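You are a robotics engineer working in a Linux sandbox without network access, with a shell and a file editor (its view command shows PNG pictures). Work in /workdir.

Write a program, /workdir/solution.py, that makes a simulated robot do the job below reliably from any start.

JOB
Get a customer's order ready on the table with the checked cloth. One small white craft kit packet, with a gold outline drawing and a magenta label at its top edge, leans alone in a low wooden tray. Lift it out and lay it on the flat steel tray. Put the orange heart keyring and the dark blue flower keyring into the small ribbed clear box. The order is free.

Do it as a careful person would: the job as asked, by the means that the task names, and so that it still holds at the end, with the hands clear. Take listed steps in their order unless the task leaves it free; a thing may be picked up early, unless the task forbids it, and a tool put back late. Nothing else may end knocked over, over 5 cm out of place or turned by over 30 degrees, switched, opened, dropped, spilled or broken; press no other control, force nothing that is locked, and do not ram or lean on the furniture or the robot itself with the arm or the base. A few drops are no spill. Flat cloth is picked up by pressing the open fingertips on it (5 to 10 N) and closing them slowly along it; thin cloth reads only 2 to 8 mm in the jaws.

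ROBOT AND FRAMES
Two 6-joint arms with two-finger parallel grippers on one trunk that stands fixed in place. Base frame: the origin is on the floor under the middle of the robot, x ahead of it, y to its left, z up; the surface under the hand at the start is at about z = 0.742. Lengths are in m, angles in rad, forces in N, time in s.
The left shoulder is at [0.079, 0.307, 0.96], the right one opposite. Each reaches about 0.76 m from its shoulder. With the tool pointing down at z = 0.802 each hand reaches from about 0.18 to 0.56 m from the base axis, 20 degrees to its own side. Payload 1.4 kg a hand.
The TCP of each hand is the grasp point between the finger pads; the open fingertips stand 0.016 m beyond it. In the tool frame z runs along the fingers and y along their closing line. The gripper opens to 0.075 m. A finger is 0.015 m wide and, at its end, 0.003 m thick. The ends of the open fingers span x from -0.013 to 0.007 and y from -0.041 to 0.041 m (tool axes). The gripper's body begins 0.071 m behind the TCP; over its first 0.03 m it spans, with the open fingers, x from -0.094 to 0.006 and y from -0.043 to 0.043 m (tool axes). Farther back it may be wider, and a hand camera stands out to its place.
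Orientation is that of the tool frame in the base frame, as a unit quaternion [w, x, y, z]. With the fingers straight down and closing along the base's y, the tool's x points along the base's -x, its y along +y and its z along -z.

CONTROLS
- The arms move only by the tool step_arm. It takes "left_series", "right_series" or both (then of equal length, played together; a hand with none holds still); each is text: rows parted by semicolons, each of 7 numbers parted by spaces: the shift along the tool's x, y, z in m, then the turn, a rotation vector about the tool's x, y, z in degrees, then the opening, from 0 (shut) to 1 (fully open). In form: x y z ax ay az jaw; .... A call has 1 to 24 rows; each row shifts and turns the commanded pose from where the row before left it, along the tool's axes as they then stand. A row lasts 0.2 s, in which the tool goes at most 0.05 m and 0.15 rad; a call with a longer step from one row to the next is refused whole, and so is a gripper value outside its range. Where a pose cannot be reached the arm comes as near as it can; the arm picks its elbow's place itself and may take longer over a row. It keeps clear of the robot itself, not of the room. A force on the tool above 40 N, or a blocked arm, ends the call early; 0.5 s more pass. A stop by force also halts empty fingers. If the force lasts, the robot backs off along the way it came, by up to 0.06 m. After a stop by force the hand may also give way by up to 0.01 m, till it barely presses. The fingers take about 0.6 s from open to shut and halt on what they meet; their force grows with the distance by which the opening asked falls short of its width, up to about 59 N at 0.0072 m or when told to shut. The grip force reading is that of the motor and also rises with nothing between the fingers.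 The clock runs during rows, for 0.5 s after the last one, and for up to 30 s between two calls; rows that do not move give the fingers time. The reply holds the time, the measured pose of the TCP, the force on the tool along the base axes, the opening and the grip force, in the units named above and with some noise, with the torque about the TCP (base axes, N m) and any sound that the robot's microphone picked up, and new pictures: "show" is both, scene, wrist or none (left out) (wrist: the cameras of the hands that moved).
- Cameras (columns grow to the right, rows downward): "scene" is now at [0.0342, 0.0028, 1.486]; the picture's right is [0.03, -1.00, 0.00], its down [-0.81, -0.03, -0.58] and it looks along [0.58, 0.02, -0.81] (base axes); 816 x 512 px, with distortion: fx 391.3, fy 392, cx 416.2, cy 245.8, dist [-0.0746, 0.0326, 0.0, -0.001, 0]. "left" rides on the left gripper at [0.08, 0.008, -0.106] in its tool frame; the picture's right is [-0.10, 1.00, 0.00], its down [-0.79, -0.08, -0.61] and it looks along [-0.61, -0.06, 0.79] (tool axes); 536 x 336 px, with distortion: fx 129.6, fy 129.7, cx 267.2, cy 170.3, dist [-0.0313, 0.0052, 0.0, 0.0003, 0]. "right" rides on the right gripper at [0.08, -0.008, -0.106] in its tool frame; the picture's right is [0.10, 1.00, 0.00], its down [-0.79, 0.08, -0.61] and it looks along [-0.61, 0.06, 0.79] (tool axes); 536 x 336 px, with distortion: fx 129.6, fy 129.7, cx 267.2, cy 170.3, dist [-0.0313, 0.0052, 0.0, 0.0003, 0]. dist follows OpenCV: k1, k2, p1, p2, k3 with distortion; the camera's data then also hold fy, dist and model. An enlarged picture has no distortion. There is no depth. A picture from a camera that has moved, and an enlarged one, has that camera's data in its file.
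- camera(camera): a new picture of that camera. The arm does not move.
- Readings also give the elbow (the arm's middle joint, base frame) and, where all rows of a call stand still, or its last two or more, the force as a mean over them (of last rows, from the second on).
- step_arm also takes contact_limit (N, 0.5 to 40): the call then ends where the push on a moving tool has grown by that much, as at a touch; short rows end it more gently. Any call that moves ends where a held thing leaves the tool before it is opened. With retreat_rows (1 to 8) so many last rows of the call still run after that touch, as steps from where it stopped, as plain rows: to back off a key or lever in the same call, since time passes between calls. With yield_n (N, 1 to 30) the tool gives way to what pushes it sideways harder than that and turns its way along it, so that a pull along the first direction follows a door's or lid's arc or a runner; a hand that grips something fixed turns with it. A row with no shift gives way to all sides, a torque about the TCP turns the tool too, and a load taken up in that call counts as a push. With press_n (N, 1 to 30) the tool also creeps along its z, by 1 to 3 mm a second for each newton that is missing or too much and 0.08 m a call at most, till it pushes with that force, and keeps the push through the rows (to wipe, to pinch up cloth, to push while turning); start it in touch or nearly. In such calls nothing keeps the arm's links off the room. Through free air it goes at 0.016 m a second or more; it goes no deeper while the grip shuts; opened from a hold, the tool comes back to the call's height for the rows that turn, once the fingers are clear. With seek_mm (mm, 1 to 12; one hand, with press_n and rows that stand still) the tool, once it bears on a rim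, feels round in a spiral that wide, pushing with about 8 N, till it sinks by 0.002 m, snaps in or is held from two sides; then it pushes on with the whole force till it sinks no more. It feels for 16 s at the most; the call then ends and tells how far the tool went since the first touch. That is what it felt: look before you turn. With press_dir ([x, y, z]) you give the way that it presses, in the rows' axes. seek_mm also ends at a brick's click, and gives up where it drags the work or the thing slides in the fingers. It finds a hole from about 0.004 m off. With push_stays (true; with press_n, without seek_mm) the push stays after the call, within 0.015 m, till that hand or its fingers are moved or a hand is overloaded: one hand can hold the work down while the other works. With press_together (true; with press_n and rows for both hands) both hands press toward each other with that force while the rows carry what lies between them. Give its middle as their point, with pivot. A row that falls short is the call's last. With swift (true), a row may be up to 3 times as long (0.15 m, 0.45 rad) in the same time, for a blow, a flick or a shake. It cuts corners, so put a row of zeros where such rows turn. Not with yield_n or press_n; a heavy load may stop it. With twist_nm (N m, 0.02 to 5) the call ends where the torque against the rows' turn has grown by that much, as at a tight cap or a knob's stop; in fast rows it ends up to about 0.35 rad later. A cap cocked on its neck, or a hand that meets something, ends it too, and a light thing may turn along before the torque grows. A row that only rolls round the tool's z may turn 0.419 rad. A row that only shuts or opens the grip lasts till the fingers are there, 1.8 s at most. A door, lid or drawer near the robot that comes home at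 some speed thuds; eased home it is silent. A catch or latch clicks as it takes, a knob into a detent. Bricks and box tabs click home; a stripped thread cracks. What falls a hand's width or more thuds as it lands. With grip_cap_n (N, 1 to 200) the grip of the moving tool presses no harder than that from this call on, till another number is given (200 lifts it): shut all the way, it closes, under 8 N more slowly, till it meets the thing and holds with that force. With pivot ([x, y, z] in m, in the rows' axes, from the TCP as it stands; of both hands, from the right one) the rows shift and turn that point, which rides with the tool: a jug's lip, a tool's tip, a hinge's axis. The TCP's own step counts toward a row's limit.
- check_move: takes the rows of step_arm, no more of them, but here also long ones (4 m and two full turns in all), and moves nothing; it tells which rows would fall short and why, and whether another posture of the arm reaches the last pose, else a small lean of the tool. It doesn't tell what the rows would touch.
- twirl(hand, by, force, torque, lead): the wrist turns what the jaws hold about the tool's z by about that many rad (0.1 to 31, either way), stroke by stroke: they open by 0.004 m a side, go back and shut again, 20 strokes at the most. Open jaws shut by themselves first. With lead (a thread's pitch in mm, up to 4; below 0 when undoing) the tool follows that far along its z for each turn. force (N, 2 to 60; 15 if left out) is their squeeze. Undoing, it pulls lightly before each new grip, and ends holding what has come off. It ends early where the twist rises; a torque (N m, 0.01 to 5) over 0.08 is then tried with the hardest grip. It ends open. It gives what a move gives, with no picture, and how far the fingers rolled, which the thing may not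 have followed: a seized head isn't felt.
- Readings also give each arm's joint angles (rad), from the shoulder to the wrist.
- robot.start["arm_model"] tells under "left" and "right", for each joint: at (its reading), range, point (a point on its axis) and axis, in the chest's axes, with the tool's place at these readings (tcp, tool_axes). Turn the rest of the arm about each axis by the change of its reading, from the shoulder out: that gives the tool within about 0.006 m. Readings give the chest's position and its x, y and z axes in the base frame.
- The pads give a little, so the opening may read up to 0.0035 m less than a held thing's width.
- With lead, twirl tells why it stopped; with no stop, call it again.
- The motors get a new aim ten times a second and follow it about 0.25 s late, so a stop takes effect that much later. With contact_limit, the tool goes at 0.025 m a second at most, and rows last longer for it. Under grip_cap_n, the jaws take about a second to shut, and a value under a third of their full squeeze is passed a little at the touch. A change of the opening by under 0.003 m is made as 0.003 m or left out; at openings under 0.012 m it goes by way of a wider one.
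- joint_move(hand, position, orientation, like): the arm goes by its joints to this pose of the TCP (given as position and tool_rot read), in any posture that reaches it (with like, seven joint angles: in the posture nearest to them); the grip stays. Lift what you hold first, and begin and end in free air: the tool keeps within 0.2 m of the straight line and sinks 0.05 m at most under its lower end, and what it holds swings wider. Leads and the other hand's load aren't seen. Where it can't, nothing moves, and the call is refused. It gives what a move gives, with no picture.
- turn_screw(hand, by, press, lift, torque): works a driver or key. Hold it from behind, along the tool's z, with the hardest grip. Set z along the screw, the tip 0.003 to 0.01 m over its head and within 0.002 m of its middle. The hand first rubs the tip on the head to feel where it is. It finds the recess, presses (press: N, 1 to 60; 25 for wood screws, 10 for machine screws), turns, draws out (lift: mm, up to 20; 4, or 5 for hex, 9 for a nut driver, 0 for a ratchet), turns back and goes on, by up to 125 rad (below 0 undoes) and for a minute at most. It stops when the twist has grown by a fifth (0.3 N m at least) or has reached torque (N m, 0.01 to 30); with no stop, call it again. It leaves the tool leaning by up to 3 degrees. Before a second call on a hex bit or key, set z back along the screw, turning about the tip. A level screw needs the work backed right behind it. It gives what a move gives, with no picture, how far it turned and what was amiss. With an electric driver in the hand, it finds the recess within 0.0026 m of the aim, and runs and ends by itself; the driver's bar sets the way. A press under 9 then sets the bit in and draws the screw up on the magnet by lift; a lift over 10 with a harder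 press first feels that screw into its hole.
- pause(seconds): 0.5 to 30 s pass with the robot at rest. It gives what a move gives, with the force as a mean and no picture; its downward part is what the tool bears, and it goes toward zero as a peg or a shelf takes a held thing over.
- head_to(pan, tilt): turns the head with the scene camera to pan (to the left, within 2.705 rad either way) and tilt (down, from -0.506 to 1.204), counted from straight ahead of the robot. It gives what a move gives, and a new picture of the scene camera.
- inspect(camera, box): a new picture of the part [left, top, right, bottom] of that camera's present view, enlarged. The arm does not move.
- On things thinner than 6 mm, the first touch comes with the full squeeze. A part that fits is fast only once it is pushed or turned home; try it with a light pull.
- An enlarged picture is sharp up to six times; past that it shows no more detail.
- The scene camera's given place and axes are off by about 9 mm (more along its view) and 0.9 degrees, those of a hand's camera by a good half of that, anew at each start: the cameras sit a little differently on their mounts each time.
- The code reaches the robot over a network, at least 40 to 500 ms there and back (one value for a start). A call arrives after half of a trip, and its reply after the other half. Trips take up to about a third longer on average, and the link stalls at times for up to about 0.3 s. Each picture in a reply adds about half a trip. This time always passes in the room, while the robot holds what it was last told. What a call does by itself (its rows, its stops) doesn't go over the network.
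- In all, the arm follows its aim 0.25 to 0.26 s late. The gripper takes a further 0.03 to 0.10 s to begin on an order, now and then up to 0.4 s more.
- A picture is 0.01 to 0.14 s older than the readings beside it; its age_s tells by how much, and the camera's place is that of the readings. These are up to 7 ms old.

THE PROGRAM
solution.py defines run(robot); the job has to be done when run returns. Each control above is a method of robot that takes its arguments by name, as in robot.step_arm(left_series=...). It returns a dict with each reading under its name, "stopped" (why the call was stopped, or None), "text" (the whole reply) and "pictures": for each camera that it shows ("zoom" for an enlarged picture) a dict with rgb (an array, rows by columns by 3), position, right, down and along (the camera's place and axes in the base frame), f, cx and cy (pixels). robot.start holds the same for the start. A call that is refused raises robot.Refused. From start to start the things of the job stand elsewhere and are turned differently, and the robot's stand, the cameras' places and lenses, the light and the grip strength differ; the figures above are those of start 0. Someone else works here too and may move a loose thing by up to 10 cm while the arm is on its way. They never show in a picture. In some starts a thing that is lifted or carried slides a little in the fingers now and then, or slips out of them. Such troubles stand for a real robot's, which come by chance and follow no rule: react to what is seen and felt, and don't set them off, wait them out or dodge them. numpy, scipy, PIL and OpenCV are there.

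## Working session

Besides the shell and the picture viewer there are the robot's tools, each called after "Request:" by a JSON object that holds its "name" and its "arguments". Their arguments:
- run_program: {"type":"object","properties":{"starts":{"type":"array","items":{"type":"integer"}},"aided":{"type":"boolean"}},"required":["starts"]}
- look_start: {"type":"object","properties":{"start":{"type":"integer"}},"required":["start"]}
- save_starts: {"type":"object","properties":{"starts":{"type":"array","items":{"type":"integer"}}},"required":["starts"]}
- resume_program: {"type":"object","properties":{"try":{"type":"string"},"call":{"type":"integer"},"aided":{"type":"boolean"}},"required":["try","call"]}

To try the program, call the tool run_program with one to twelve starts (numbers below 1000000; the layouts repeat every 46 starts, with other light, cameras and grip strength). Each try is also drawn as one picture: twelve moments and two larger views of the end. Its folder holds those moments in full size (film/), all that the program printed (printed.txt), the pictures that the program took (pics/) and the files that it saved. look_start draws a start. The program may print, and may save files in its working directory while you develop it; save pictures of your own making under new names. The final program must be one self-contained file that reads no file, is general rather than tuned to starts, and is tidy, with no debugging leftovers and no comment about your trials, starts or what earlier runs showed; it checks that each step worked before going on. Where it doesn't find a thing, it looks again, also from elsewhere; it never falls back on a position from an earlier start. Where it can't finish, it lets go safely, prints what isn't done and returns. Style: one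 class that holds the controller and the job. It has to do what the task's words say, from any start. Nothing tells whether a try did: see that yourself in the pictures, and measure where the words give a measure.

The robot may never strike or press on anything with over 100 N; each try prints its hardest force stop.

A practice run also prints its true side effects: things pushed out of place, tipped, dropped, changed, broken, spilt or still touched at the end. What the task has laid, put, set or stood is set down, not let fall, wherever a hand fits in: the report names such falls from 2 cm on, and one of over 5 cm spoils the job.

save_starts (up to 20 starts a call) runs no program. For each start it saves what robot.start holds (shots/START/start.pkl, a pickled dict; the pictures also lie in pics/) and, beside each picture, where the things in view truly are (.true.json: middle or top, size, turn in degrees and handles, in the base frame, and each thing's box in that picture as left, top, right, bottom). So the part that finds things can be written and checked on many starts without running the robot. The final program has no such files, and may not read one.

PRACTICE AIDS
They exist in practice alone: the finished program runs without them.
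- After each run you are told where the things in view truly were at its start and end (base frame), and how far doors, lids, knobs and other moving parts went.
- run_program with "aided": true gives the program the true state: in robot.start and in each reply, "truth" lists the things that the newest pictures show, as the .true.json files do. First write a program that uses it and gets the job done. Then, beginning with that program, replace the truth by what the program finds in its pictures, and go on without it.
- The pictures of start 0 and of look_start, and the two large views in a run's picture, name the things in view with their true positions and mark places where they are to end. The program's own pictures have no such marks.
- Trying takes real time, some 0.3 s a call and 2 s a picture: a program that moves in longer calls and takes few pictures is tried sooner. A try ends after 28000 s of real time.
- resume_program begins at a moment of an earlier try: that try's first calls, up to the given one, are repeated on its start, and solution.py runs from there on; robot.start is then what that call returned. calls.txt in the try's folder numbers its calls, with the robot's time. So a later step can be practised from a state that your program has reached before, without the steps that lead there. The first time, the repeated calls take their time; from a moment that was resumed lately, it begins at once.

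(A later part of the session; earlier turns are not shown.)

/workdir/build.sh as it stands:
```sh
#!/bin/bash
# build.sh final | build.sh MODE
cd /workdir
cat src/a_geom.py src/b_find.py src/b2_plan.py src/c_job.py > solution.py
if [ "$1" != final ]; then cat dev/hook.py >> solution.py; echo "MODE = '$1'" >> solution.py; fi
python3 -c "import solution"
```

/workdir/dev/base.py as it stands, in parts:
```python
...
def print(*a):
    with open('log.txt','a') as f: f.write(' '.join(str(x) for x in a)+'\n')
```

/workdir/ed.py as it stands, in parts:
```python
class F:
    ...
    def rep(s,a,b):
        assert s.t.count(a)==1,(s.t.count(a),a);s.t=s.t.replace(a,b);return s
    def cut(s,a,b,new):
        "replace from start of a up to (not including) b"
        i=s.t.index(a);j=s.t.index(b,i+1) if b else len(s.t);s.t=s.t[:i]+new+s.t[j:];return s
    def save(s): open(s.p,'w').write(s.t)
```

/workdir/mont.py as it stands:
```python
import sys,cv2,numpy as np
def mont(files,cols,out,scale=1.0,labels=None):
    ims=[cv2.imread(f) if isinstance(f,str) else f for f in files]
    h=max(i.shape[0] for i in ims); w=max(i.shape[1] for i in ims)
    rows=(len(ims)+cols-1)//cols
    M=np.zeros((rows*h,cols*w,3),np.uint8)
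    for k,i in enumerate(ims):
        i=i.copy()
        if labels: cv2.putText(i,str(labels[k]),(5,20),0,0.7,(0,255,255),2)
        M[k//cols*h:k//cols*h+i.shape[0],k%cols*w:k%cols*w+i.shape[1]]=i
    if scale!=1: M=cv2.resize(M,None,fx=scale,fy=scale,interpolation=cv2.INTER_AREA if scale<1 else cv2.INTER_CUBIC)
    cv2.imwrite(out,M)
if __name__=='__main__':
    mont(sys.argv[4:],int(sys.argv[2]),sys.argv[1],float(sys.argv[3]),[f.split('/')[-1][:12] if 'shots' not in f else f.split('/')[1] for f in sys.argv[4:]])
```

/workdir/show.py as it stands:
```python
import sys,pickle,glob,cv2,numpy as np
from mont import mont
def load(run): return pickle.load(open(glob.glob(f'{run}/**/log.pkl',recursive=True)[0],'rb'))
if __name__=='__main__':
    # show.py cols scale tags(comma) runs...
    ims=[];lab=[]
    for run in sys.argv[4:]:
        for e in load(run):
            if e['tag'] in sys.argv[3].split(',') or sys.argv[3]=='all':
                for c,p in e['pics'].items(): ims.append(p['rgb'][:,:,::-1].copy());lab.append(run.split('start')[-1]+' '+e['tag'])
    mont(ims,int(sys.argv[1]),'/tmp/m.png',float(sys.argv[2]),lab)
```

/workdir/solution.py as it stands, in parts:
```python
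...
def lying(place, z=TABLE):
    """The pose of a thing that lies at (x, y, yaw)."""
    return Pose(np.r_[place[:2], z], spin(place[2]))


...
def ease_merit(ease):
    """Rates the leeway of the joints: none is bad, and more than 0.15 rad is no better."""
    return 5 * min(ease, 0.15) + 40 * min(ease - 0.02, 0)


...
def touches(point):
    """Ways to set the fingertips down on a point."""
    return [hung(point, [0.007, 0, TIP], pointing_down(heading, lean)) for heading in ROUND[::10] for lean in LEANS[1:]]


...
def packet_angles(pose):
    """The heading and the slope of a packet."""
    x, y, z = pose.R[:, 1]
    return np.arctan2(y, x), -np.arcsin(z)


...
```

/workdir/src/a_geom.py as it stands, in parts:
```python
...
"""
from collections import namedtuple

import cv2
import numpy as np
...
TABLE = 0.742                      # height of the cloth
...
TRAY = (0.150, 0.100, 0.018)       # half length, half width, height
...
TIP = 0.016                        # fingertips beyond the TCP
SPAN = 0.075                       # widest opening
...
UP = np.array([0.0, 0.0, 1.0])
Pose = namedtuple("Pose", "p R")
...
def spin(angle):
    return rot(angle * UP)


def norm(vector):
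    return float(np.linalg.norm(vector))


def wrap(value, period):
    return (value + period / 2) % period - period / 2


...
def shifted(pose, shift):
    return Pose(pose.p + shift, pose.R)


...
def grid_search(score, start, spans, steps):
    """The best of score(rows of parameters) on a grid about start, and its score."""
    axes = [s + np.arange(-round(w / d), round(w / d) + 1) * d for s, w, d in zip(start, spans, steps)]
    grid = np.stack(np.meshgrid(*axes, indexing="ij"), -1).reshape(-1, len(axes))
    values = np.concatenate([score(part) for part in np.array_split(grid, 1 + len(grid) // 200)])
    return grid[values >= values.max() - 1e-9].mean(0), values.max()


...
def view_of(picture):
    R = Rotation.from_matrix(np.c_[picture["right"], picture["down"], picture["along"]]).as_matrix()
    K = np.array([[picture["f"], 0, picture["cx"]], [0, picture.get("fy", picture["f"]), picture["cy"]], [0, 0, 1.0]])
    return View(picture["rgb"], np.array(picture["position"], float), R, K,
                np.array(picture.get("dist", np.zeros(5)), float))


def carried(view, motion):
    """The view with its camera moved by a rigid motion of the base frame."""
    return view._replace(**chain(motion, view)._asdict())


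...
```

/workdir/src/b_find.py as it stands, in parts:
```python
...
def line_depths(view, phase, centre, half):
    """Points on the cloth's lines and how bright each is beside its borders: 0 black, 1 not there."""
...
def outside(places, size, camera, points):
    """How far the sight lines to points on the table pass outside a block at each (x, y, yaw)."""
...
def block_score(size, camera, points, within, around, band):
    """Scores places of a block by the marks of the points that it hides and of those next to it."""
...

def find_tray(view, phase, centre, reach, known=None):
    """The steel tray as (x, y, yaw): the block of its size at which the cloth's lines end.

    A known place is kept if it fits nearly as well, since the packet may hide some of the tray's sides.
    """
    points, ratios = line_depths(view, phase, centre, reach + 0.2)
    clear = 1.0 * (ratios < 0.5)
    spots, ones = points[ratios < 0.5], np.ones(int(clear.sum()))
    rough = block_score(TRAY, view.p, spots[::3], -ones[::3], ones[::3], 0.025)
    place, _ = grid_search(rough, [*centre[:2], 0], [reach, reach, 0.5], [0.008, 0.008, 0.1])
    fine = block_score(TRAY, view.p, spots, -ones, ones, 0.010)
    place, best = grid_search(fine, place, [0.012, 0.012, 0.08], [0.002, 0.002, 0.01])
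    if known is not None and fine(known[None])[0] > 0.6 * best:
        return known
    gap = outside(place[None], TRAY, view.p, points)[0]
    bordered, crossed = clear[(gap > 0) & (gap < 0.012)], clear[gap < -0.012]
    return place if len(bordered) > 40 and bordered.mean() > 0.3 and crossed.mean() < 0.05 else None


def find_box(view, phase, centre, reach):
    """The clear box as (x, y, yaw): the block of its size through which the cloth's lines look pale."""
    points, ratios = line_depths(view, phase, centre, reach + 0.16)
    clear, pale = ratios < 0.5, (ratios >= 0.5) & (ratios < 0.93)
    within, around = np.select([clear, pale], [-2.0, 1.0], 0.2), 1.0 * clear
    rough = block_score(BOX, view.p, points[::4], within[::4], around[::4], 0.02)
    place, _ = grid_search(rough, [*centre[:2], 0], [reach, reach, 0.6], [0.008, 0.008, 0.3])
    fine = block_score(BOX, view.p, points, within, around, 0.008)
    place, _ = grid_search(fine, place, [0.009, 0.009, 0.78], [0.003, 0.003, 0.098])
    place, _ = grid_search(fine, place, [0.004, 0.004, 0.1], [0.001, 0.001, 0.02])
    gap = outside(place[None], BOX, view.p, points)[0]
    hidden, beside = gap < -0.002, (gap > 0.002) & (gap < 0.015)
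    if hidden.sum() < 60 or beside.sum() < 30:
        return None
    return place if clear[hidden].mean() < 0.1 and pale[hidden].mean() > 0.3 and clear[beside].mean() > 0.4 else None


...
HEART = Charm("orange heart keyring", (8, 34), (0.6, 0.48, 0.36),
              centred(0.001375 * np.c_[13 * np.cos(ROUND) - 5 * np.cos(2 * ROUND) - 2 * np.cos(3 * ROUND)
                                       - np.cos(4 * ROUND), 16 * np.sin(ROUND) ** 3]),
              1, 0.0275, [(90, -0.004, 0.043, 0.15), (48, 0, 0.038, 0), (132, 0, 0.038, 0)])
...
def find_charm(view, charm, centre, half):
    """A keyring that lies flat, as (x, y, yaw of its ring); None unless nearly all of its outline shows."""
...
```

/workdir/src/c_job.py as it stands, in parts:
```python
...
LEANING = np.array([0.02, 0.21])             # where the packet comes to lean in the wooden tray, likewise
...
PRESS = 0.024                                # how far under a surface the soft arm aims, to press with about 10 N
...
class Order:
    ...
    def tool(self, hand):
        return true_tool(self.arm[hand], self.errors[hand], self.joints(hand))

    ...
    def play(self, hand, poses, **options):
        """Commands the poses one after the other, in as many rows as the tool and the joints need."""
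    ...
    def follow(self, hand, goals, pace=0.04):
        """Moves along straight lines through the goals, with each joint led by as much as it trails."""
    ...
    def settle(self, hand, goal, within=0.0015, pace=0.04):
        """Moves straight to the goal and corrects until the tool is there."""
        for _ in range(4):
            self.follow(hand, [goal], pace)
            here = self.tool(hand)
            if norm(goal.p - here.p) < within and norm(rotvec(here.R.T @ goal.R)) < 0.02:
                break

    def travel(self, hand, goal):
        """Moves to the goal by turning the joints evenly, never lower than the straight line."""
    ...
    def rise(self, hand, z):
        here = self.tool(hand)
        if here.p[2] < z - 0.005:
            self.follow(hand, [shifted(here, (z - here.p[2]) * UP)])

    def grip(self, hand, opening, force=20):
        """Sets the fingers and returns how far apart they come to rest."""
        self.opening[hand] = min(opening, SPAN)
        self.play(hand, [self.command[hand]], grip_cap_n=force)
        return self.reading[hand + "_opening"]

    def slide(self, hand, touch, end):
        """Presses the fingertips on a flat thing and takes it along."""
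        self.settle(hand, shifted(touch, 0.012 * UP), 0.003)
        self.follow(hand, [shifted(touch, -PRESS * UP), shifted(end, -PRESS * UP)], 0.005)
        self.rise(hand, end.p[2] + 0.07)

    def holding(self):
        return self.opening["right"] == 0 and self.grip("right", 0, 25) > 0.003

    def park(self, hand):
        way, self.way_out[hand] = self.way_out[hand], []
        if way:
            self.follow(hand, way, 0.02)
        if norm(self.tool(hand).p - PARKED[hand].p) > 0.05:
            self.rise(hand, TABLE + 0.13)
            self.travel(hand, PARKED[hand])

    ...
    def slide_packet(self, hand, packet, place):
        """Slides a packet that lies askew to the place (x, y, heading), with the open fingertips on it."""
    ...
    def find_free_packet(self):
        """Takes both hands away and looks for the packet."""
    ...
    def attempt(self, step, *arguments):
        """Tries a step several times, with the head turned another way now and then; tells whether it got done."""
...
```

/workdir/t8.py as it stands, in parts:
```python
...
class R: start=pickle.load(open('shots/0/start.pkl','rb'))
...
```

```bash
cd /workdir && cat src/c_job.py
```

```text
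# ---------------------------------------------------------------- the controller and the job

HANDS = ("left", "right")
PARKED = {"left": Pose(np.array([0.27, 0.47, 0.98]), pointing_down(0, 0)),
          "right": Pose(np.array([0.2, -0.52, 0.98]), pointing_down(-1.0, 0))}
SMALL_THINGS = np.array([-0.02, -0.24, 0])   # the middle of the free cloth, from the steel tray
LEANING = np.array([0.02, 0.21])             # where the packet comes to lean in the wooden tray, likewise
BERTH = 0.022                                # by how much the fingers open wider than a keyring
PRESS = 0.024                                # how far under a surface the soft arm aims, to press with about 10 N
EDGE_ON = np.array([[1.0, 0, 0], [0, 0, 1], [0, -1, 0]])   # tool axes, in the packet's, that grip its top edge
TOP_EDGE = np.array([0, -PACKET[1], -PACKET[2] / 2])
LOW_EDGE = np.array([0, PACKET[1], -PACKET[2]])


class Order:
    """Positions are in the frame of the cloth's grid, except for commands, which are in that of the readings."""

    def __init__(self, robot):
        self.robot, self.reading = robot, robot.start
        self.arm = {hand: arm_of(robot.start, hand) for hand in HANDS}
        self.command = {hand: self.read(hand) for hand in HANDS}
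        self.opening = dict.fromkeys(HANDS, SPAN)
        self.errors = {hand: np.zeros(15) for hand in HANDS}
        self.mount = carried(view_of(robot.start["pictures"]["right"]), inverse(self.read("right")))
        self.sightings, self.stowed = [], set()
        self.way_out = {hand: [] for hand in HANDS}
        self.pan = self.scene = self.correction = self.phase = None
        self.site = self.tray = self.hold = None

    # ------------------------------------------------------------ readings and moves

    def call(self, control, **arguments):
        reply = getattr(self.robot, control)(**arguments)
        if "right_position" in reply:
            self.reading = reply
        return reply

    def read(self, hand):
        w, x, y, z = self.reading[hand + "_tool_rot"]
        return Pose(np.array(self.reading[hand + "_position"]), Rotation.from_quat([x, y, z, w]).as_matrix())

    def joints(self, hand):
        return np.array(self.reading[hand + "_joint angles"])[JOINTS]

    def tool(self, hand):
        return true_tool(self.arm[hand], self.errors[hand], self.joints(hand))

    def joints_for(self, hand, goal, near=None):
        """The joint readings at which the tool truly is at the goal; None if there are none."""
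        arm, errors = self.arm[hand], self.errors[hand]
        goal = shifted(goal, -errors[6:9])
        q = posture(arm, goal) if near is None else solve(arm, goal, near + errors[:6])
        return None if q is None else q - errors[:6]

    def ease(self, hand, goal):
        return leeway(self.arm[hand], self.joints_for(hand, goal))

    def play(self, hand, poses, **options):
        """Commands the poses one after the other, in as many rows as the tool and the joints need."""
        arm, rows = self.arm[hand], []
        q = solve(arm, self.command[hand], self.joints(hand))
        for pose in poses:
            start, last, q = self.command[hand], q, solve(arm, pose, self.joints(hand) if q is None else q)
            swing = 0 if q is None or last is None else np.abs(q - last).max()
            count = 1 + int(max(norm(pose.p - start.p) / 0.045, norm(rotvec(start.R.T @ pose.R)) / 0.14, swing / 0.15))
            for k in range(1, count + 1):
                after = blend(start, pose, k / count)
                step, self.command[hand] = chain(inverse(self.command[hand]), after), after
                rows.append(" ".join(f"{value:.5f}" for value in (*step.p, *np.degrees(rotvec(step.R)),
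                                                                  self.opening[hand] / SPAN)))
        for first in range(0, len(rows), 24):
            reply = self.call("step_arm", **{hand + "_series": ";".join(rows[first:first + 24])}, **options)
            if reply["stopped"] or "out of reach" in reply["text"]:
                self.command[hand] = self.read(hand)
                raise RuntimeError(f"the {hand} hand was stopped: {reply['stopped'] or 'out of reach'}")

    def follow(self, hand, goals, pace=0.04):
        """Moves along straight lines through the goals, with each joint led by as much as it trails."""
        arm, here, q = self.arm[hand], self.tool(hand), self.joints(hand)
        commanded = solve(arm, self.command[hand], q)
        lead, poses = np.zeros(6) if commanded is None else np.clip(commanded - q, -4 * SLACK, 4 * SLACK), []
        for goal in goals:
            count = 1 + int(max(norm(goal.p - here.p) / pace, norm(rotvec(here.R.T @ goal.R)) / 0.13))
            for k in range(1, count + 1):
                last, q = q, self.joints_for(hand, blend(here, goal, k / count), q)
                if q is None:
                    raise RuntimeError(f"the {hand} hand can't reach that far")
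                way = np.sign(q - last)
                lead = np.where((np.abs(q - last) > 0.0025) & (way * lead < SLACK), way * SLACK, lead)
                poses.append(forward(arm, np.clip(q + lead, arm.limits[:, 0] + 0.01, arm.limits[:, 1] - 0.01))[0])
            here = goal
        self.play(hand, poses)

    def settle(self, hand, goal, within=0.0015, pace=0.04):
        """Moves straight to the goal and corrects until the tool is there."""
        for _ in range(4):
            self.follow(hand, [goal], pace)
            here = self.tool(hand)
            if norm(goal.p - here.p) < within and norm(rotvec(here.R.T @ goal.R)) < 0.02:
                break

    def travel(self, hand, goal):
        """Moves to the goal by turning the joints evenly, never lower than the straight line."""
        start, end, low = self.joints(hand), self.joints_for(hand, goal), self.tool(hand).p[2]
        if leeway(self.arm[hand], end) < -0.05:
            raise RuntimeError(f"the {hand} hand can't reach that far")
        parts = np.linspace(0, 1, 2 + int(np.abs(end - start).max() / 0.1))[1:]
        poses = [true_tool(self.arm[hand], self.errors[hand], start + part * (end - start)) for part in parts]
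        floors = low + parts * (goal.p[2] - low)
        self.follow(hand, [shifted(pose, max(0, floor - pose.p[2]) * UP) for pose, floor in zip(poses, floors)])

    def rise(self, hand, z):
        here = self.tool(hand)
        if here.p[2] < z - 0.005:
            self.follow(hand, [shifted(here, (z - here.p[2]) * UP)])

    def grip(self, hand, opening, force=20):
        """Sets the fingers and returns how far apart they come to rest."""
        self.opening[hand] = min(opening, SPAN)
        self.play(hand, [self.command[hand]], grip_cap_n=force)
        return self.reading[hand + "_opening"]

    def slide(self, hand, touch, end):
        """Presses the fingertips on a flat thing and takes it along."""
        self.settle(hand, shifted(touch, 0.012 * UP), 0.003)
        self.follow(hand, [shifted(touch, -PRESS * UP), shifted(end, -PRESS * UP)], 0.005)
        self.rise(hand, end.p[2] + 0.07)

    def holding(self):
        return self.opening["right"] == 0 and self.grip("right", 0, 25) > 0.003

    def park(self, hand):
        way, self.way_out[hand] = self.way_out[hand], []
        if way:
            self.follow(hand, way, 0.02)
        if norm(self.tool(hand).p - PARKED[hand].p) > 0.05:
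            self.rise(hand, TABLE + 0.13)
            self.travel(hand, PARKED[hand])

    # ------------------------------------------------------------ looking

    def enlarged(self, camera, view, correction, centres, half):
        """A picture of the cubes about the centres, from the camera whose true view and correction are given."""
        corners = np.reshape(centres, (-1, 1, 3)) + half * (2 * np.array(list(np.ndindex(2, 2, 2))) - 1)
        pixels, size = project(view, corners.reshape(-1, 3)), np.array(view.rgb.shape[1::-1])
        low = np.clip(pixels.min(0), 0, size - 40)
        high = np.clip(pixels.max(0), low + 40, size)
        reply = self.call("inspect", camera=camera, box=[int(value) for value in (*low, *high)])
        return carried(view_of(reply["pictures"]["zoom"]), correction)

    def scene_look(self, centre, half):
        return self.enlarged("scene", self.scene, self.correction, centre, half)

    def aim_head(self, pan):
        """Turns the head and finds the true pose of its camera from the cloth."""
        self.pan, nominal = None, view_of(self.call("head_to", pan=pan, tilt=0.95)["pictures"]["scene"])
        centre = np.array([0.56, -0.15, TABLE])
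        view = self.enlarged("scene", nominal, Pose(np.zeros(3), np.eye(3)), centre, [0.22, 0.22, 0])
        found = register(view, centre, 0.22, self.phase)
        if found is None:
            raise RuntimeError("the checked cloth isn't in sight")
        self.phase, self.correction = found[1], chain(found[0], inverse(view))
        self.pan, self.scene = pan, carried(nominal, self.correction)

    def sight(self):
        """Takes a picture with the right hand; returns its view and its correction, and notes where it is."""
        nominal, q = view_of(self.call("camera", camera="right")["pictures"]["right"]), self.joints("right")
        view = nominal._replace(**true_camera(self.arm["right"], self.errors["right"], q, self.mount)._asdict())
        ahead = view.p[:2] + 0.08 * view.R[:2, 2]
        centre = np.clip(ahead, self.site[:2] + [-0.05, -0.3], self.site[:2] + [0.02, -0.2])
        found = register(view, centre, 0.16, self.phase, self.tool("right").p)
        if found is not None:
            view = found[0]
            self.sightings.append((q, view))
        return view, chain(view, inverse(nominal)), found is not None

    def hand_look(self, centre, half):
        """An enlarged picture from the right hand, which also refines the errors of its readings."""
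        view, correction, sure = self.sight()
        if sure:
            self.errors["right"] = fit_errors(self.arm["right"], self.mount, self.sightings, self.errors["right"])
        return self.enlarged("right", view, correction, centre, half)

    def calibrate(self):
        """Shows the cloth to the right hand from several sides and works out the errors of its readings."""
        down = [((-0.08, -0.22, 0.13), pointing_down(1.0, 0.1)), ((-0.04, -0.28, 0.14), pointing_down(0.6, 0.5)),
                ((-0.04, -0.28, 0.14), pointing_down(-0.6, 0.5)), ((-0.08, -0.22, 0.13), pointing_down(-1.0, 0.1))]
        level = [((-0.04, -0.2, 0.16), packet_axes(0.4, 0.4) @ EDGE_ON),
                 ((-0.04, -0.12, 0.18), packet_axes(0.95, 0.35) @ EDGE_ON),
                 ((-0.06, -0.07, 0.16), packet_axes(0.1, 0.5) @ EDGE_ON)]
        places = self.see_small_things()[1]
        for offset, R in level[::-1] + down[::-1]:
            self.travel("right", Pose(self.site + offset, R))
            self.sight()
        if len(self.sightings) < 4:
            raise RuntimeError("the right hand doesn't see enough of the cloth")
        errors = fit_errors(self.arm["right"], self.mount, self.sightings)
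        views = [view._replace(**true_camera(self.arm["right"], errors, q, self.mount)._asdict())
                 for q, view in self.sightings]
        errors[6:8] += CHECK * squares_off(views, places)
        self.errors["right"], self.errors["left"][6:9] = errors, errors[6:9]

    def see_tray(self):
        centre = np.array([0.5, 0.03, TABLE]) if self.site is None else self.site
        tray = find_tray(self.scene_look(centre, [0.26, 0.24, 0]), self.phase, centre, 0.14, self.tray)
        if tray is None:
            raise RuntimeError("the steel tray isn't in sight")
        self.tray = tray

    def prepare(self):
        """Takes the steel tray's first place as the site that the table's layout is reckoned from."""
        self.park("right")
        self.see_tray()
        self.site, self.sightings = lying(self.tray).p, []
        self.calibrate()

    # ------------------------------------------------------------ the keyrings

    def loose_charms(self, view, box):
        """The places of the keyrings that the view shows on the cloth."""
        places = {charm.name: find_charm(view, charm, self.site + SMALL_THINGS, 0.26) for charm in (HEART, FLOWER)}
        return {name: place for name, place in places.items()
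                if place is not None and gap_to(box, BOX, [lying(place).p]) > 0}

    def see_small_things(self):
        self.park("right")
        view = self.scene_look(self.site + SMALL_THINGS, [0.2, 0.24, 0.01])
        box = find_box(view, self.phase, self.site + SMALL_THINGS, 0.18)
        if box is None:
            raise RuntimeError("the clear box isn't in sight")
        return box, self.loose_charms(view, box)

    def reach_merit(self, pose, opening, blocks):
        """Rates a pose on the table by the ease of reaching it and by the room about the hand."""
        points = placed(pose, hand_points(opening))
        room = sum(min(gap_to(*block, points), 0.012) for block in blocks)
        return 60 * room + ease_merit(min(self.ease("right", pose), self.ease("right", shifted(pose, 0.08 * UP))))

    def choose_pinch(self, charm, place, blocks):
        return max(pinches(charm), key=lambda pinch: pinch[2] + self.reach_merit(
            chain(lying(place), pinch[0]), pinch[1] + BERTH, blocks))[:2]

    def drag_charm(self, charm, place, blocks):
        """Draws a keyring away from what it lies next to, with the shut fingertips on top of it."""
        brink = (np.r_[self.site[0] - 0.46, place[1], 0], (0.3, 0.5, 0.5))
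        outline = placed(lying(place), charm_points(charm))
        way = max((spin(angle) @ [0.03, 0, 0] for angle in ROUND[::8]),
                  key=lambda way: min(gap_to(*block, outline + way) for block in blocks + [brink]))
        touch = max(touches(lying(place).p + 0.007 * UP), key=lambda pose: self.reach_merit(pose, 0, blocks))
        self.opening["right"] = 0
        self.travel("right", shifted(touch, 0.07 * UP))
        self.slide("right", touch, shifted(touch, way))

    def pick_charm(self, charm, place, blocks):
        """Takes a keyring off the cloth; returns its outline in the tool frame."""
        for _ in range(5):
            pinch, width = self.choose_pinch(charm, place, blocks)
            goal = chain(lying(place), pinch)
            cramped = min(gap_to(*block, placed(goal, hand_points(width + BERTH))) for block in blocks) < 0
            if cramped:
                self.drag_charm(charm, place, blocks)
            else:
                self.opening["right"] = width + BERTH
                self.travel("right", shifted(goal, 0.07 * UP))
            expected = place
            place = find_charm(self.hand_look(lying(place).p, [0.07, 0.07, 0]), charm, place, 0.09)
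            if place is None:
                raise RuntimeError(f"the {charm.name} isn't where it was")
            if not cramped and norm(place[:2] - expected[:2]) < 0.008 and abs(wrap(place[2] - expected[2], 2 * np.pi)) < 0.25:
                break
        else:
            raise RuntimeError(f"the fingers find no room about the {charm.name}")
        goal = chain(lying(place), pinch)
        self.settle("right", shifted(goal, 0.014 * UP))
        self.settle("right", shifted(goal, -0.002 * UP), 0.003, 0.006)
        if self.tool("right").p[2] > goal.p[2] + 0.008:
            raise RuntimeError("the fingers came down on something")
        gap = self.grip("right", 0)
        if abs(gap - width) > 0.004:
            self.grip("right", gap + 0.012)
            raise RuntimeError(f"the fingers missed the {charm.name}")
        return placed(chain(inverse(self.tool("right")), lying(place)), charm_points(charm))

    def choose_drop(self, box, load, opening):
        """The pose low in the box that leaves room at its walls, is easily reached and keeps the load level."""
        def merit(drop):
            ease = min(self.ease("right", drop[0]), self.ease("right", shifted(drop[0], 0.06 * UP)))
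            return 100 * min(drop[1], 0.007) - 10 * np.ptp(load @ drop[0].R[2]) + ease_merit(ease)

        return max(drops(box, load, opening), key=merit)[0]

    def look_into(self, box):
        return self.hand_look(lying(box).p + 0.02 * UP, [0.08, 0.08, 0.02])

    def drop_charm(self, load, box):
        """Lets the held keyring go low in the box; returns where the box stands."""
        width = self.reading["right_opening"]
        opening = width + 0.007
        self.rise("right", self.tool("right").p[2] + 0.075)
        for _ in range(3):
            self.travel("right", shifted(self.choose_drop(box, load, opening), 0.062 * UP))
            view, expected = self.look_into(box), box
            box = find_box(view, self.phase, expected, 0.03)
            if box is None:
                box = find_box(view, self.phase, expected, 0.12)
            if box is None:
                raise RuntimeError("the clear box isn't where it was")
            if norm(box[:2] - expected[:2]) < 0.015:
                break
        goal = self.choose_drop(box, load, opening)
        self.settle("right", shifted(goal, 0.05 * UP), 0.002)
        if abs(self.reading["right_opening"] - width) > 0.004:
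            raise RuntimeError("the keyring has slid in the fingers")
        self.follow("right", [goal], 0.012)
        if norm(self.tool("right").p - goal.p) > 0.009:
            raise RuntimeError("the keyring catches on the box")
        self.grip("right", opening)
        self.follow("right", [shifted(goal, 0.08 * UP)], 0.015)
        return box

    def put_back(self, pose):
        """Sets a held keyring down where it was taken."""
        self.rise("right", pose.p[2] + 0.075)
        self.travel("right", shifted(pose, 0.075 * UP))
        self.settle("right", shifted(pose, 0.002 * UP), 0.004, 0.02)
        self.grip("right", self.reading["right_opening"] + 0.012)

    def stow(self, charm):
        """Sees to it that the keyring lies in the box."""
        box, places = self.see_small_things()
        if charm.name not in places:
            if charm.name in self.stowed:
                return
            self.opening["right"] = SPAN
            self.travel("right", shifted(self.choose_drop(box, np.zeros((1, 3)), 0.04), 0.1 * UP))
            places = self.loose_charms(self.hand_look(self.site + SMALL_THINGS, [0.2, 0.2, 0]), box)
        self.stowed.discard(charm.name)
        place = places.pop(charm.name, None)
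        if place is not None:
            beyond = (np.r_[self.site[0] + TRAY[0] + 0.3, place[1], 0], (0.3, 0.5, 0.5))
            others = [(np.r_[placed(lying(other), [0.008, 0, 0])[:2], other[2]], (0.032, 0.022, 0.008))
                      for other in places.values()]
            load = self.pick_charm(charm, place, [(box, BOX), (self.tray, TRAY), beyond] + others)
            taken = self.tool("right")
            try:
                box = self.drop_charm(load, box)
            finally:
                if self.holding():
                    self.put_back(taken)
        if not shows_in_box(self.look_into(box), charm, box):
            raise RuntimeError(f"the {charm.name} doesn't show in the box")
        self.stowed.add(charm.name)

    # ------------------------------------------------------------ the packet

    def see_packet(self, guesses=(), ties=None):
        """The packet's pose, looked for about the guesses or else all around the trays; None if it doesn't show."""
        if guesses:
            view = self.scene_look([placed(guess, np.r_[LABEL, BORDER]) for guess in guesses], 0.025)
        else:
            view = self.scene_look(self.site + [0, 0.07, 0.06], [0.22, 0.33, 0.05])
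        return find_packet(view, guesses, ties)

    def push_up(self, packet):
        """The left hand pushes the packet's lower half in until its top edge stands clear, and stays there."""
        heading = packet_angles(packet)[0]
        rest, inward = placed(packet, TOP_EDGE), spin(heading) @ [-1, 0, 0]
        finger = hung(placed(packet, [-0.006, 0.075, 0]), [0, 0, TIP], pointing_down(heading - np.pi / 2, 0.35))
        floor = placed(packet, LOW_EDGE)[2]

        def ties(pose):
            corners = placed(pose, LOW_EDGE + [[PACKET[0], 0, 0], [-PACKET[0], 0, 0]])
            return np.r_[500 * (corners[:, 2] - floor), 200 * (placed(inverse(pose), rest)[2] - TOP_EDGE[2])]

        self.opening["left"] = 0
        self.travel("left", shifted(finger, 0.12 * UP))
        self.way_out["left"] = [shifted(finger, 0.01 * UP), shifted(finger, 0.12 * UP)]
        self.follow("left", [shifted(finger, 0.03 * UP)])
        self.follow("left", [finger], 0.01)
        pushed, wanted = 0, 0.035
        while pushed < 0.1:
            pushed += wanted
            self.follow("left", [shifted(finger, pushed * inward)], 0.008)
            feet = [placed(packet, LOW_EDGE) + share * wanted * inward for share in (0, 0.4, 0.8, 1.2)]
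            packet = self.see_packet([hung(foot, LOW_EDGE, packet_axes(heading, np.arctan2(
                (rest - foot)[2], (rest - foot) @ inward))) for foot in feet], ties)
            if packet is None:
                raise RuntimeError("the packet isn't in sight beside the left hand")
            wanted = 0.75 * (0.05 - norm(placed(packet, TOP_EDGE) - rest))
            if wanted < 0.007:
                return packet
        raise RuntimeError("the packet doesn't slide up its support")

    def take_packet(self, packet):
        """The right hand takes the packet by its top edge, and the left one withdraws."""
        packet = self.push_up(packet)
        self.hold = Pose(TOP_EDGE + [0.01, 0.011, 0], spin(np.radians(-10)) @ EDGE_ON)
        axes = packet_axes(packet_angles(packet)[0], np.radians(15))
        goal = chain(hung(placed(packet, TOP_EDGE), TOP_EDGE, axes), self.hold)
        near, far = shifted(goal, -0.05 * goal.R[:, 2]), Pose(goal.p + [-0.08, -0.18, 0.02], spin(-0.6) @ goal.R)
        self.opening["right"] = 0.055
        self.travel("right", far)
        self.way_out["right"] = [near, far]
        self.follow("right", [near])
        self.settle("right", shifted(goal, -0.03 * goal.R[:, 2]), 0.002)
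        self.settle("right", goal, 0.002, 0.01)
        self.grip("right", 0, 25)
        if not self.holding():
            raise RuntimeError("the fingers missed the packet")
        self.way_out["left"] = [shifted(self.tool("left"), [-0.03, 0, 0.12] + 0.06 * axes[:, 1] * [1, 1, 0])]

    def see_hold(self):
        """Looks how the packet sits in the right hand; returns its pose."""
        packet = chain(self.tool("right"), inverse(self.hold))
        packet = self.see_packet([packet]) or packet
        self.hold = chain(inverse(packet), self.tool("right"))
        return packet

    def lay_packet(self):
        """Swings the held packet over the steel tray, sets its far edge down and lets the near one down."""
        self.park("left")
        heading = np.degrees(packet_angles(self.see_hold())[0])
        way = [((0.015, 0.2, 0.218), 90, 10), ((-0.015, 0.15, 0.218), 60, 10), ((-0.03, 0.08, 0.213), 30, 12),
               ((-0.025, -0.005, 0.198), 0, 18)]
        self.way_out["right"] = []
        self.follow("right", [chain(Pose(self.site + at, packet_axes(*np.radians(angles))), self.hold)
                              for at, *angles in way if angles[0] < max(heading, 0) + 15], 0.025)
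        foot = placed(lying(self.tray), [PACKET[1] - 0.006, 0, TRAY[2] - 0.001])
        leaning = hung(foot, LOW_EDGE, packet_axes(self.tray[2], np.radians(25)))
        for height in (0.06, 0.02):
            self.settle("right", chain(shifted(leaning, height * UP), self.hold), 0.004, 0.025)
            self.see_hold()
        self.settle("right", chain(leaning, self.hold), 0.003, 0.008)

        def lowered(part, opening):
            packet = hung(foot, LOW_EDGE, packet_axes(self.tray[2], np.radians(25 - 20.5 * part)))
            R = packet_axes(self.tray[2], np.radians(25 + 25 * part))
            edge = placed(packet, [self.hold.p[0], -PACKET[1], -PACKET[2]])
            return Pose(edge + R @ [0, 0.011, opening / 2], R @ spin(np.radians(-10 + 15 * part)) @ EDGE_ON)

        self.way_out["right"] = [lowered(1, 0.05), shifted(lowered(1, 0.05), [-0.025, 0, 0.003])]
        for opening in (0.02, 0.035, 0.05):
            self.opening["right"] = opening
            self.follow("right", [lowered(0, opening)], 0.004)
        self.follow("right", [lowered(part, 0.05) for part in np.linspace(0.1, 1, 10)], 0.01)
        self.follow("right", self.way_out["right"][1:], 0.005)
        self.way_out["right"] = []

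    def slide_packet(self, hand, packet, place):
        """Slides a packet that lies askew to the place (x, y, heading), with the open fingertips on it."""
        turn = spin(wrap(place[2] - packet_angles(packet)[0], np.pi))

        def moved(touch):
            return Pose(lying(place, packet.p[2]).p + turn @ (touch.p - packet.p), turn @ touch.R)

        def merit(touch):
            ease = min(self.ease(hand, touch), self.ease(hand, moved(touch)))
            return ease_merit(ease) - 3 * abs(touch.R[:, 1] @ packet.R[:, 2]) - 0.3 * touch.R[0, 0] - touch.R[2, 2]

        touch = max(touches(packet.p), key=merit)
        self.opening[hand] = SPAN
        self.travel(hand, shifted(touch, 0.12 * UP))
        self.slide(hand, touch, moved(touch))

    def find_free_packet(self):
        """Takes both hands away and looks for the packet."""
        if self.opening["right"] == 0:
            self.grip("right", 0.055)
        self.park("right")
        self.park("left")
        self.see_tray()
        packet = self.see_packet()
        if packet is None:
            raise RuntimeError("the packet isn't in sight")
        return self.see_packet([packet]) or packet

    def serve_packet(self):
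        """Sees to it that the packet lies flat in the middle of the steel tray."""
        leaning = np.r_[self.site[:2] + LEANING, np.pi / 2]
        for _ in range(5):
            if self.holding():
                self.lay_packet()
            packet = self.find_free_packet()
            heading, slope = packet_angles(packet)
            off = norm(packet.p[:2] - self.tray[:2])
            if packet.R[2, 2] > 0.98 and off < 0.02 and abs(wrap(heading - self.tray[2], np.pi)) < 0.17:
                return
            if slope > 0.5 and abs(heading - leaning[2]) < 0.25:
                self.take_packet(packet)
            elif packet.R[2, 2] > 0.9 and off < 0.13:
                self.slide_packet("right", packet, self.tray)
            elif packet.R[2, 2] > 0.8 and norm(packet.p[:2] - leaning[:2]) < 0.13:
                self.slide_packet("left", packet, leaning)
            else:
                raise RuntimeError("the packet lies where the hands can't get at it")
        raise RuntimeError("the packet doesn't come to lie on the steel tray")

    # ------------------------------------------------------------ the job

    def attempt(self, step, *arguments):
        """Tries a step several times, with the head turned another way now and then; tells whether it got done."""
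        for pan in (0, 0, 0, -0.2, 0.2, 0):
            try:
                if pan != self.pan and not self.holding():
                    self.park("right")
                    self.aim_head(pan)
                step(*arguments)
                return True
            except (RuntimeError, self.robot.Refused) as setback:
                print("Setback:", setback)
        return False

    def fulfil(self):
        tasks = {f"putting the {charm.name} into the box": (self.stow, charm) for charm in (HEART, FLOWER)}
        tasks["laying the packet on the steel tray"] = (self.serve_packet,)
        undone = list(tasks)
        if self.attempt(self.prepare):
            for _ in range(2):
                undone = [name for name, task in tasks.items() if not self.attempt(*task)]
        for name in undone:
            print("Not done:", name)


def run(robot):
    Order(robot).fulfil()
```

```bash
cd /workdir && cat dev/hook.py; cat dev/fault.py; cat lib.py; cat sm.py; cat ed.py; cat hold.py; cat lg.sh; ls runs | tail -40
```

```text
# ======== dev hook
import pickle, sys, traceback
np.set_printoptions(precision=1, suppress=True, linewidth=220)
_LOG = []; _SET = 0
def print(*a):
    global _SET
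    if a and a[0] == 'Setback:':
        _SET += 1
        if _SET > 7: raise KeyError('too many setbacks')
    with open('log.txt', 'a') as f: f.write(' '.join(str(x) for x in a) + '\n')
def _where():
    f, names = sys._getframe(2), []
    while f:
        if f.f_code.co_name in vars(Order) and f.f_code.co_name not in ('call', 'fulfil', 'play', 'enlarged'): names.append(f.f_code.co_name)
        f = f.f_back
    return names
_call = Order.call
def _logged(self, control, **kw):
    r = _call(self, control, **kw); names = _where(); self.count = getattr(self, 'count', 0) + 1
    if control == 'step_arm':
        h = 'left' if 'left_series' in kw else 'right'; P = self.tool(h)
        print(self.count, '%.0fs' % r['time_s'], '<'.join(names[:3]), h[0], 1e3 * P.p, 'F', np.round(r[h + '_ft_force']), 'open %.1f %.0fN' % (1e3 * r[h + '_opening'], r[h + '_finger_force']), '',
              ' '.join(l for l in r['text'].split('\n') if not l.startswith(('time', 'left_', 'right_', 'chest', 'head', 'right joints', 'left joints', 'truth', 'stops so far')))[:200])
    if r.get('pictures'):
        _LOG.append(dict(tag=getattr(self, 'tag', None) or ([n for n in names if n not in ('scene_look', 'hand_look')] or ['?'])[0], n=self.count, r={k: v for k, v in self.reading.items() if k not in ('pictures', 'truth')}, pics=r['pictures'], truth=r.get('truth'),
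                         state=dict(errors={k: v.copy() for k, v in self.errors.items()}, phase=self.phase, tray=self.tray, correction=None if self.correction is None else tuple(self.correction))))
        self.truth = {**getattr(self, 'truth', {}), **{t['name']: t for t in r.get('truth') or [] if t['centre'][2] < .9 or 'small batik' in t['name']}}
    return r
Order.call = _logged
def _note(self, tag):
    self.tag = tag; P = self.tool('right')
    self.scene_look(P.p + .07 * P.R[:, 2], [.17, .17, .03]) if tag != 'end' else self.scene_look(lying(self.tray).p - [0, .04, 0], [.2, .38, .03]); self.tag = None
    t = self.truth.get('bird small batik kit')
    if t: print('   NOTE', tag, 1e3 * np.array(t['centre']), t['yaw'], t.get('tilt'))
Order.note = _note
def _wrap(name, show):
    old = globals()[name]
    def new(*a, **k):
        r = old(*a, **k); print('  ', name, 'None' if r is None else show(r, *a)); return r
    globals()[name] = new
_pl = lambda r, *a: np.r_[1e3 * r[:2], np.degrees(r[2])]
for _n in ('find_tray', 'find_box'): _wrap(_n, _pl)
_wrap('find_charm', lambda r, v, c, *a: c.name.split()[-2] + str(_pl(r)))
_wrap('squares_off', lambda r, *a: r)
_wrap('find_packet', lambda r, v, *a: '%s %s %s' % (1e3 * placed(r, [.009, 0, -.0035]), np.degrees(packet_angles(r)), np.round(100 * np.array(track_packet(v, r)[1:]))))
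def _fit(x, arm, mount, S, *a):
    res = np.array([1e3 * wrap(s.p - true_camera(arm, x, q, mount).p, CHECK) for q, s in S])
    return 'n%d dq %s base %s cam %s %s res %s last %s' % (len(S), np.degrees(x[:6]), 1e3 * x[6:9], np.degrees(x[9:12]), 1e3 * x[12:], np.abs(res).max(0), res[-1])
_wrap('fit_errors', _fit)
_settle = Order.settle
def _settled(self, hand, goal, *a, **k):
    _settle(self, hand, goal, *a, **k); P = self.tool(hand); print('   settled', 1e3 * (P.p - goal.p), np.degrees(rotvec(P.R @ goal.R.T)), 'q', np.round(np.degrees(self.joints(hand))))
Order.settle = _settled
_run = run
def run(robot):
    o = Order(robot)
    if 'k' not in MODE: o.stow = lambda charm: None
    if 'p' not in MODE: o.serve_packet = lambda: None
    try: o.fulfil(); o.note('end')
    except Exception: print(traceback.format_exc())
    finally: pickle.dump(_LOG, open('log.pkl', 'wb'))

_wrap('shows_in_box', lambda r, *a: r)

# ======== injected faults (dev only)
import random
_lay = Order.lay_packet
def _faulty(self):
    if getattr(self, 'faulted', False): return _lay(self)
    self.faulted = True
    kind = FAULTS[int(abs(self.robot.start['left_position'][1]) * 1e4 + abs(self.robot.start['right_position'][0]) * 1e4) % len(FAULTS)] if isinstance(FAULTS, list) else FAULTS[tuple(np.round(self.site[:2] * 20).astype(int))]
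    print('Fault', kind)
    if kind[0] == 'askew':
        true = self.tray; self.tray = true + np.array(kind[1]); _lay(self); self.tray = true; return
    self.park('left'); self.see_hold(); self.way_out['right'] = []
    way = [((0.015, 0.2, 0.218), 90, 10), ((-0.015, 0.15, 0.218), 60, 10), ((-0.03, 0.08, 0.213), 30, 12), ((-0.025, -0.005, 0.198), 0, 18), ((0, 0, .11), 0, 25)]
    self.follow("right", [chain(Pose(self.site + at, packet_axes(*np.radians(angles))), self.hold) for at, *angles in way[:kind[1] + 1]], 0.025)
    self.grip('right', .016); self.call('pause', seconds=1); self.opening['right'] = 0
Order.lay_packet = _faulty
_ffp = Order.find_free_packet
def _f2(self):
    try: return _ffp(self)
    finally: self.note('free')
Order.find_free_packet = _f2
for _f in ('a_geom','b_find','b2_plan','c_job'): exec(open('/workdir/src/%s.py'%_f).read())
import time,pickle
from show import load
from mont import mont
np.set_printoptions(precision=1,suppress=True,linewidth=220)
def truths(es): return {t['name']:t for e in es for t in (e['truth'] or []) if t['centre'][2]<.9 or 'bird' in t['name']}
def motion(a,b): return chain(Pose(b.p,b.R),inverse(a))
# sm.py runs... : compact summary
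import sys,glob,re
for run in sys.argv[1:]:
    f=glob.glob(f'{run}/**/log.txt',recursive=True)
    if not f: print(run,'no log');continue
    L=open(f[0]).read().split('\n');o=[]
    for l in L:
        if l.startswith(('Setback','Traceback','Not done')) or 'Error' in l: o.append('  '+l[:170])
        elif 'fit_errors n' in l and not any('fit_' in x for x in o): o.append('  '+re.sub(' +',' ',l))
        elif re.search(r'find_(tray|box|packet) None',l): o.append(l)
        elif re.match(r'\d+ \d+s',l) and re.search(r'N +\S',l): o.append('  '+re.sub(' +',' ',l)[:230])
        elif 'NOTE end' in l or 'NOTE footed' in l: o.append(l)
    print(run);print('\n'.join(o))
class F:
    def __init__(s,p): s.p='/workdir/'+p;s.t=open(s.p).read()
    def rep(s,a,b):
        assert s.t.count(a)==1,(s.t.count(a),a);s.t=s.t.replace(a,b);return s
    def cut(s,a,b,new):
        "replace from start of a up to (not including) b"
        i=s.t.index(a);j=s.t.index(b,i+1) if b else len(s.t);s.t=s.t[:i]+new+s.t[j:];return s
    def save(s): open(s.p,'w').write(s.t)
import re,glob,sys,numpy as np
def pk(m):
    a,b=re.findall(r'\[(.*?)\]',m)[:2];P=np.array(a.split(),float);A=np.radians(np.array(b.split(),float))
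    return P,np.array([np.cos(A[0])*np.cos(A[1]),np.sin(A[0])*np.cos(A[1]),-np.sin(A[1])]),np.degrees(A)
for f in sorted(sum([glob.glob(f'/workdir/runs/{p}/log.txt') for p in sys.argv[1:]],[])):
    L=open(f).read().split('\n')
    for i,l in enumerate(L):
        if 'grip<take_packet' in l:
            T=np.array(re.search(r'\[(.*?)\]',l).group(1).split(),float)
            P,ax,A=pk([m for m in L[:i] if 'find_packet [' in m][-1]); top=P-127.5*ax
            o='%s slope %.0f d0 %4.1f dz %5.1f %s'%(f.split('/')[3][:11].ljust(11),A[1],(T-top)@[0,.966,-.259],(T-top)@[0,.259,.966],l[l.index('open'):].strip())
            D=[]
            for m in L[i+1:i+22]:
                if 'left the' in m: D.append('LOST');break
                if re.match(r'\d+ \d+s \S+ r \[',m):
                    T=np.array(re.search(r'\[(.*?)\]',m).group(1).split(),float)
                    if 'open 0.0' in m or ' 0N' in m: break
                if 'find_packet [' in m: P,ax,A=pk(m);D.append('%.0f(%.0f)'%(127.5+(T-P)@ax,A[0]))
            print(o,*D)
#!/bin/bash
# lg.sh run [from-pattern]
f=$(find /workdir/runs/$1 -name log.txt)
if [ -n "$2" ]; then sed -n "/$2/,\$p" $f | cut -c1-190; else cut -c1-190 $f; fi
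012_start4
012_start5
012_start6
012_start7
012_start8
013_start8
014_start8
015_start50
015_start53
015_start56
015_start59
015_start63
015_start65
015_start73
015_start77
016_start47
016_start48
016_start49
016_start51
016_start52
016_start54
016_start55
016_start57
016_start58
016_start60
016_start61
016_start62
017_start0
017_start11
017_start12
017_start13
017_start15
017_start2
017_start27
017_start5
018_start0
018_start11
018_start12
018_start2
018_start5
```

```bash
cd /workdir && cp -r src src_v2 && cat > /tmp/e1.py <<'EOF'
from ed import F
F('src/b_find.py').cut('def find_tray(','def find_box(','''def find_tray(view, phase, centre, reach, known=None):
    """The steel tray as (x, y, yaw): the block of its size at which the cloth's lines end.

    A known place is kept if it fits nearly as well, since the packet may hide some of the tray's sides.
    """
    points, ratios = line_depths(view, phase, centre, reach + 0.2)
    clear = ratios < 0.5
    spots, ends = points[clear], points[np.abs(np.convolve(clear, np.repeat([1, -1], 5), "same")) == 5]

    def score(places, band=0.005, every=1):
        on_border = np.clip(1 - np.abs(outside(places, TRAY, view.p, ends)) / band, 0, 1)
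        return on_border.sum(1) - 0.1 * every * (outside(places, TRAY, view.p, spots[::every]) < -band).sum(1)

    place, _ = grid_search(lambda places: score(places, 0.012, 4), [*centre[:2], 0],
                           [reach, reach, 0.5], [0.007, 0.007, 0.07])
    place, best = grid_search(score, place, [0.009, 0.009, 0.06], [0.001, 0.001, 0.01])
    if known is not None and (best < 8 or score(known[None])[0] > 0.5 * best):
        return known
    snug = block_score(TRAY, view.p, spots, -np.ones(len(spots)), np.ones(len(spots)), 0.010)
    return grid_search(snug, place, [0.008, 0.006, 0.02], [0.002, 0.002, 0.01])[0] if best >= 8 else None


''').save()
EOF
PYTHONPATH=/workdir python3 /tmp/e1.py
cat > t17.py <<'EOF'
from lib import *
import glob,json,sys
for f in sorted(glob.glob(sys.argv[1]+'/log.pkl')):
    es=load(f[:-8]); first=None; out=[]
    e0=[e for e in es if e['tag']=='see_small_things'][0]; v=carried(view_of(e0['pics']['zoom']),Pose(*e0['state']['correction']))
    t=[t for t in e0['truth'] if t['name']=='heart keyring' and t['centre'][2]<.8][0]
    h=find_charm(v,HEART,np.array(t['centre']),.08)[:2]-(t['centre']+spin(np.radians(t['yaw']))@[0,-.0081,0])[:2]
    for e in es:
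        if e['tag'] not in('see_tray','end'): continue
        s=e['state']; view=carried(view_of(e['pics']['zoom']),Pose(*s['correction'])); tr=[t for t in e['truth'] if t['name']=='bun tray']
        if not tr: continue
        true=np.array(tr[0]['centre'][:2])+h
        t0=time.time();p=find_tray(view,s['phase'],np.array([.5,.03]),.14,first); dt=time.time()-t0
        if p is None: out.append('None'); continue
        if first is not None and p is first: out.append('='); continue
        if first is None: first=p
        out.append('%s %.1f'%(np.round(1e3*(p[:2]-true)).astype(int),np.degrees(p[2])))
    print(f[5:-8],*out,'%.1fs'%dt)
EOF
python3 t17.py 'runs/01[2-8]_*'
```

```text
012_start13 [-1  1] 0.0 = = 1.6s
012_start2 [-3  0] 0.0 = = 2.1s
012_start3 [-2  1] 0.0 = = 0.9s
012_start4 [0 0] -0.6 [0 1] -0.6 = 1.6s
012_start5 [1 2] 0.0 = = 0.7s
012_start6 [2 1] 0.0 = = 0.8s
012_start8 [3 2] 0.0 = = 0.7s
015_start50 [1 1] 0.6 = = 1.1s
015_start56 [0 0] -0.6 = = 1.0s
015_start59 [-1  0] -0.6 = = 1.4s
015_start63 [-1 -1] -0.6 [-2  1] 0.0 [0 3] -0.6 1.3s
015_start65 [-1  0] 0.0 = = 1.3s
015_start73 [-1  1] 0.0 = = 1.2s
015_start77 [-2  0] 0.0 = = 1.2s
016_start47 [1 1] 0.0 = = 1.3s
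016_start48 [-3  1] 0.0 = = 1.2s
016_start49 [-2  2] 0.6 = = 1.2s
016_start51 [1 3] 0.6 = = 1.2s
016_start54 [1 1] 0.0 = = 1.2s
016_start57 [0 1] 0.0 = = 1.5s
016_start58 [0 0] -0.6 = = 1.0s
016_start60 [1 1] 0.0 = = 1.2s
016_start61 [1 0] 0.0 = = 1.8s
016_start62 [0 2] 0.6 = = 1.5s
017_start13 [-1  1] -0.6 = = = = = 1.5s
018_start5 [1 1] -0.6 = [1 1] 0.6 = = = 1.0s
```

```bash
cd /workdir && ls runs/016_start52 runs/016_start55 runs/018_start12 runs/018_start0; du -sh runs; df -h . | tail -1
```

```text
runs/016_start52:
calls.txt
film.png
log.txt
printed.txt
solution.py

runs/016_start55:
calls.txt
film.png
log.txt
printed.txt
solution.py

runs/018_start0:
calls.txt
film.png
log.txt
printed.txt
solution.py

runs/018_start12:
calls.txt
film.png
log.txt
printed.txt
solution.py
1.3G	runs
/dev/vda        252G  2.8G   79G   4% /
```

```bash
cd /workdir && cat > /tmp/e2.py <<'EOF'
from ed import F
f=F('src/c_job.py')
f.rep('''LEANING = np.array([0.02, 0.21])             # where the packet comes to lean in the wooden tray, likewise
''','')
f.rep('''    def slide(self, hand, touch, end):
        """Presses the fingertips on a flat thing and takes it along."""
        self.settle(hand, shifted(touch, 0.012 * UP), 0.003)
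        self.follow(hand, [shifted(touch, -PRESS * UP), shifted(end, -PRESS * UP)], 0.005)
        self.rise(hand, end.p[2] + 0.07)
''','''    def slide(self, touch, end):
        """Presses the right fingertips on a flat thing and takes it along."""
        self.settle("right", shifted(touch, 0.012 * UP), 0.003)
        self.follow("right", [shifted(touch, -PRESS * UP), shifted(end, -PRESS * UP)], 0.005)
        self.rise("right", end.p[2] + 0.07)
''')
f.rep('self.slide("right", touch, shifted(touch, way))','self.slide(touch, shifted(touch, way))')
f.rep('''            if not cramped and norm(place[:2] - expected[:2]) < 0.008 and abs(wrap(place[2] - expected[2], 2 * np.pi)) < 0.25:
''','''            moved, turned = norm(place[:2] - expected[:2]), abs(wrap(place[2] - expected[2], 2 * np.pi))
            if not cramped and moved < 0.008 and turned < 0.25:
''')
f.rep('TOP_EDGE + [0.01, 0.011, 0]','TOP_EDGE + [0.01, 0.018, 0]')
f.rep('''        self.opening["right"] = 0.055
        self.travel("right", far)''','''        self.opening["right"] = 0.066
        self.travel("right", far)''')
f.cut('    def slide_packet(','    def find_free_packet(','''    def slide_packet(self, packet):
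        """Slides a packet that lies askew to the middle of the steel tray, with the open fingertips on it."""
        turn = spin(wrap(self.tray[2] - packet_angles(packet)[0], np.pi))

        def moved(touch):
            return Pose(lying(self.tray, packet.p[2]).p + turn @ (touch.p - packet.p), turn @ touch.R)

        def merit(touch):
            ease = min(self.ease("right", touch), self.ease("right", moved(touch)))
            return ease_merit(ease) - 3 * abs(touch.R[:, 1] @ packet.R[:, 2]) - 0.3 * touch.R[0, 0] - touch.R[2, 2]

        touch = max(touches(packet.p), key=merit)
        self.opening["right"] = SPAN
        self.travel("right", shifted(touch, 0.12 * UP))
        self.slide(touch, moved(touch))

''')
f.rep('''        leaning = np.r_[self.site[:2] + LEANING, np.pi / 2]
''','')
f.rep('abs(heading - leaning[2]) < 0.25','abs(heading - np.pi / 2) < 0.25')
f.rep('''                self.slide_packet("right", packet, self.tray)
            elif packet.R[2, 2] > 0.8 and norm(packet.p[:2] - leaning[:2]) < 0.13:
                self.slide_packet("left", packet, leaning)
''','''                self.slide_packet(packet)
''')
f.rep('''            except (RuntimeError, self.robot.Refused) as setback:
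                print("Setback:", setback)
        return False
''','''            except (RuntimeError, ValueError, self.robot.Refused) as setback:
                print("Setback:", setback)
        return False

    def withdraw(self):
        """Lowers what the right hand still holds until it rests, lets it go and takes both hands away."""
        if self.holding():
            fall = self.tool("right").p[2] - TABLE - TIP
            with suppress(RuntimeError):
                self.play("right", [shifted(self.command["right"], -fall * UP)], contact_limit=8)
            self.grip("right", self.reading["right_opening"] + 0.03)
        self.park("right")
        self.park("left")
''')
f.rep('''        for name in undone:
''','''        if not self.attempt(self.withdraw):
            undone.append("taking the hands away")
        for name in undone:
''')
f.save()
F('src/a_geom.py').rep('from collections import namedtuple\n','from collections import namedtuple\nfrom contextlib import suppress\n').save()
EOF
PYTHONPATH=/workdir python3 /tmp/e2.py && ./build.sh kp && awk 'length>120{print FILENAME": "FNR}' src/*.py; python3 -m pyflakes solution.py 2>&1 | head
```

```text
python3.13: No module named pyflakes
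```

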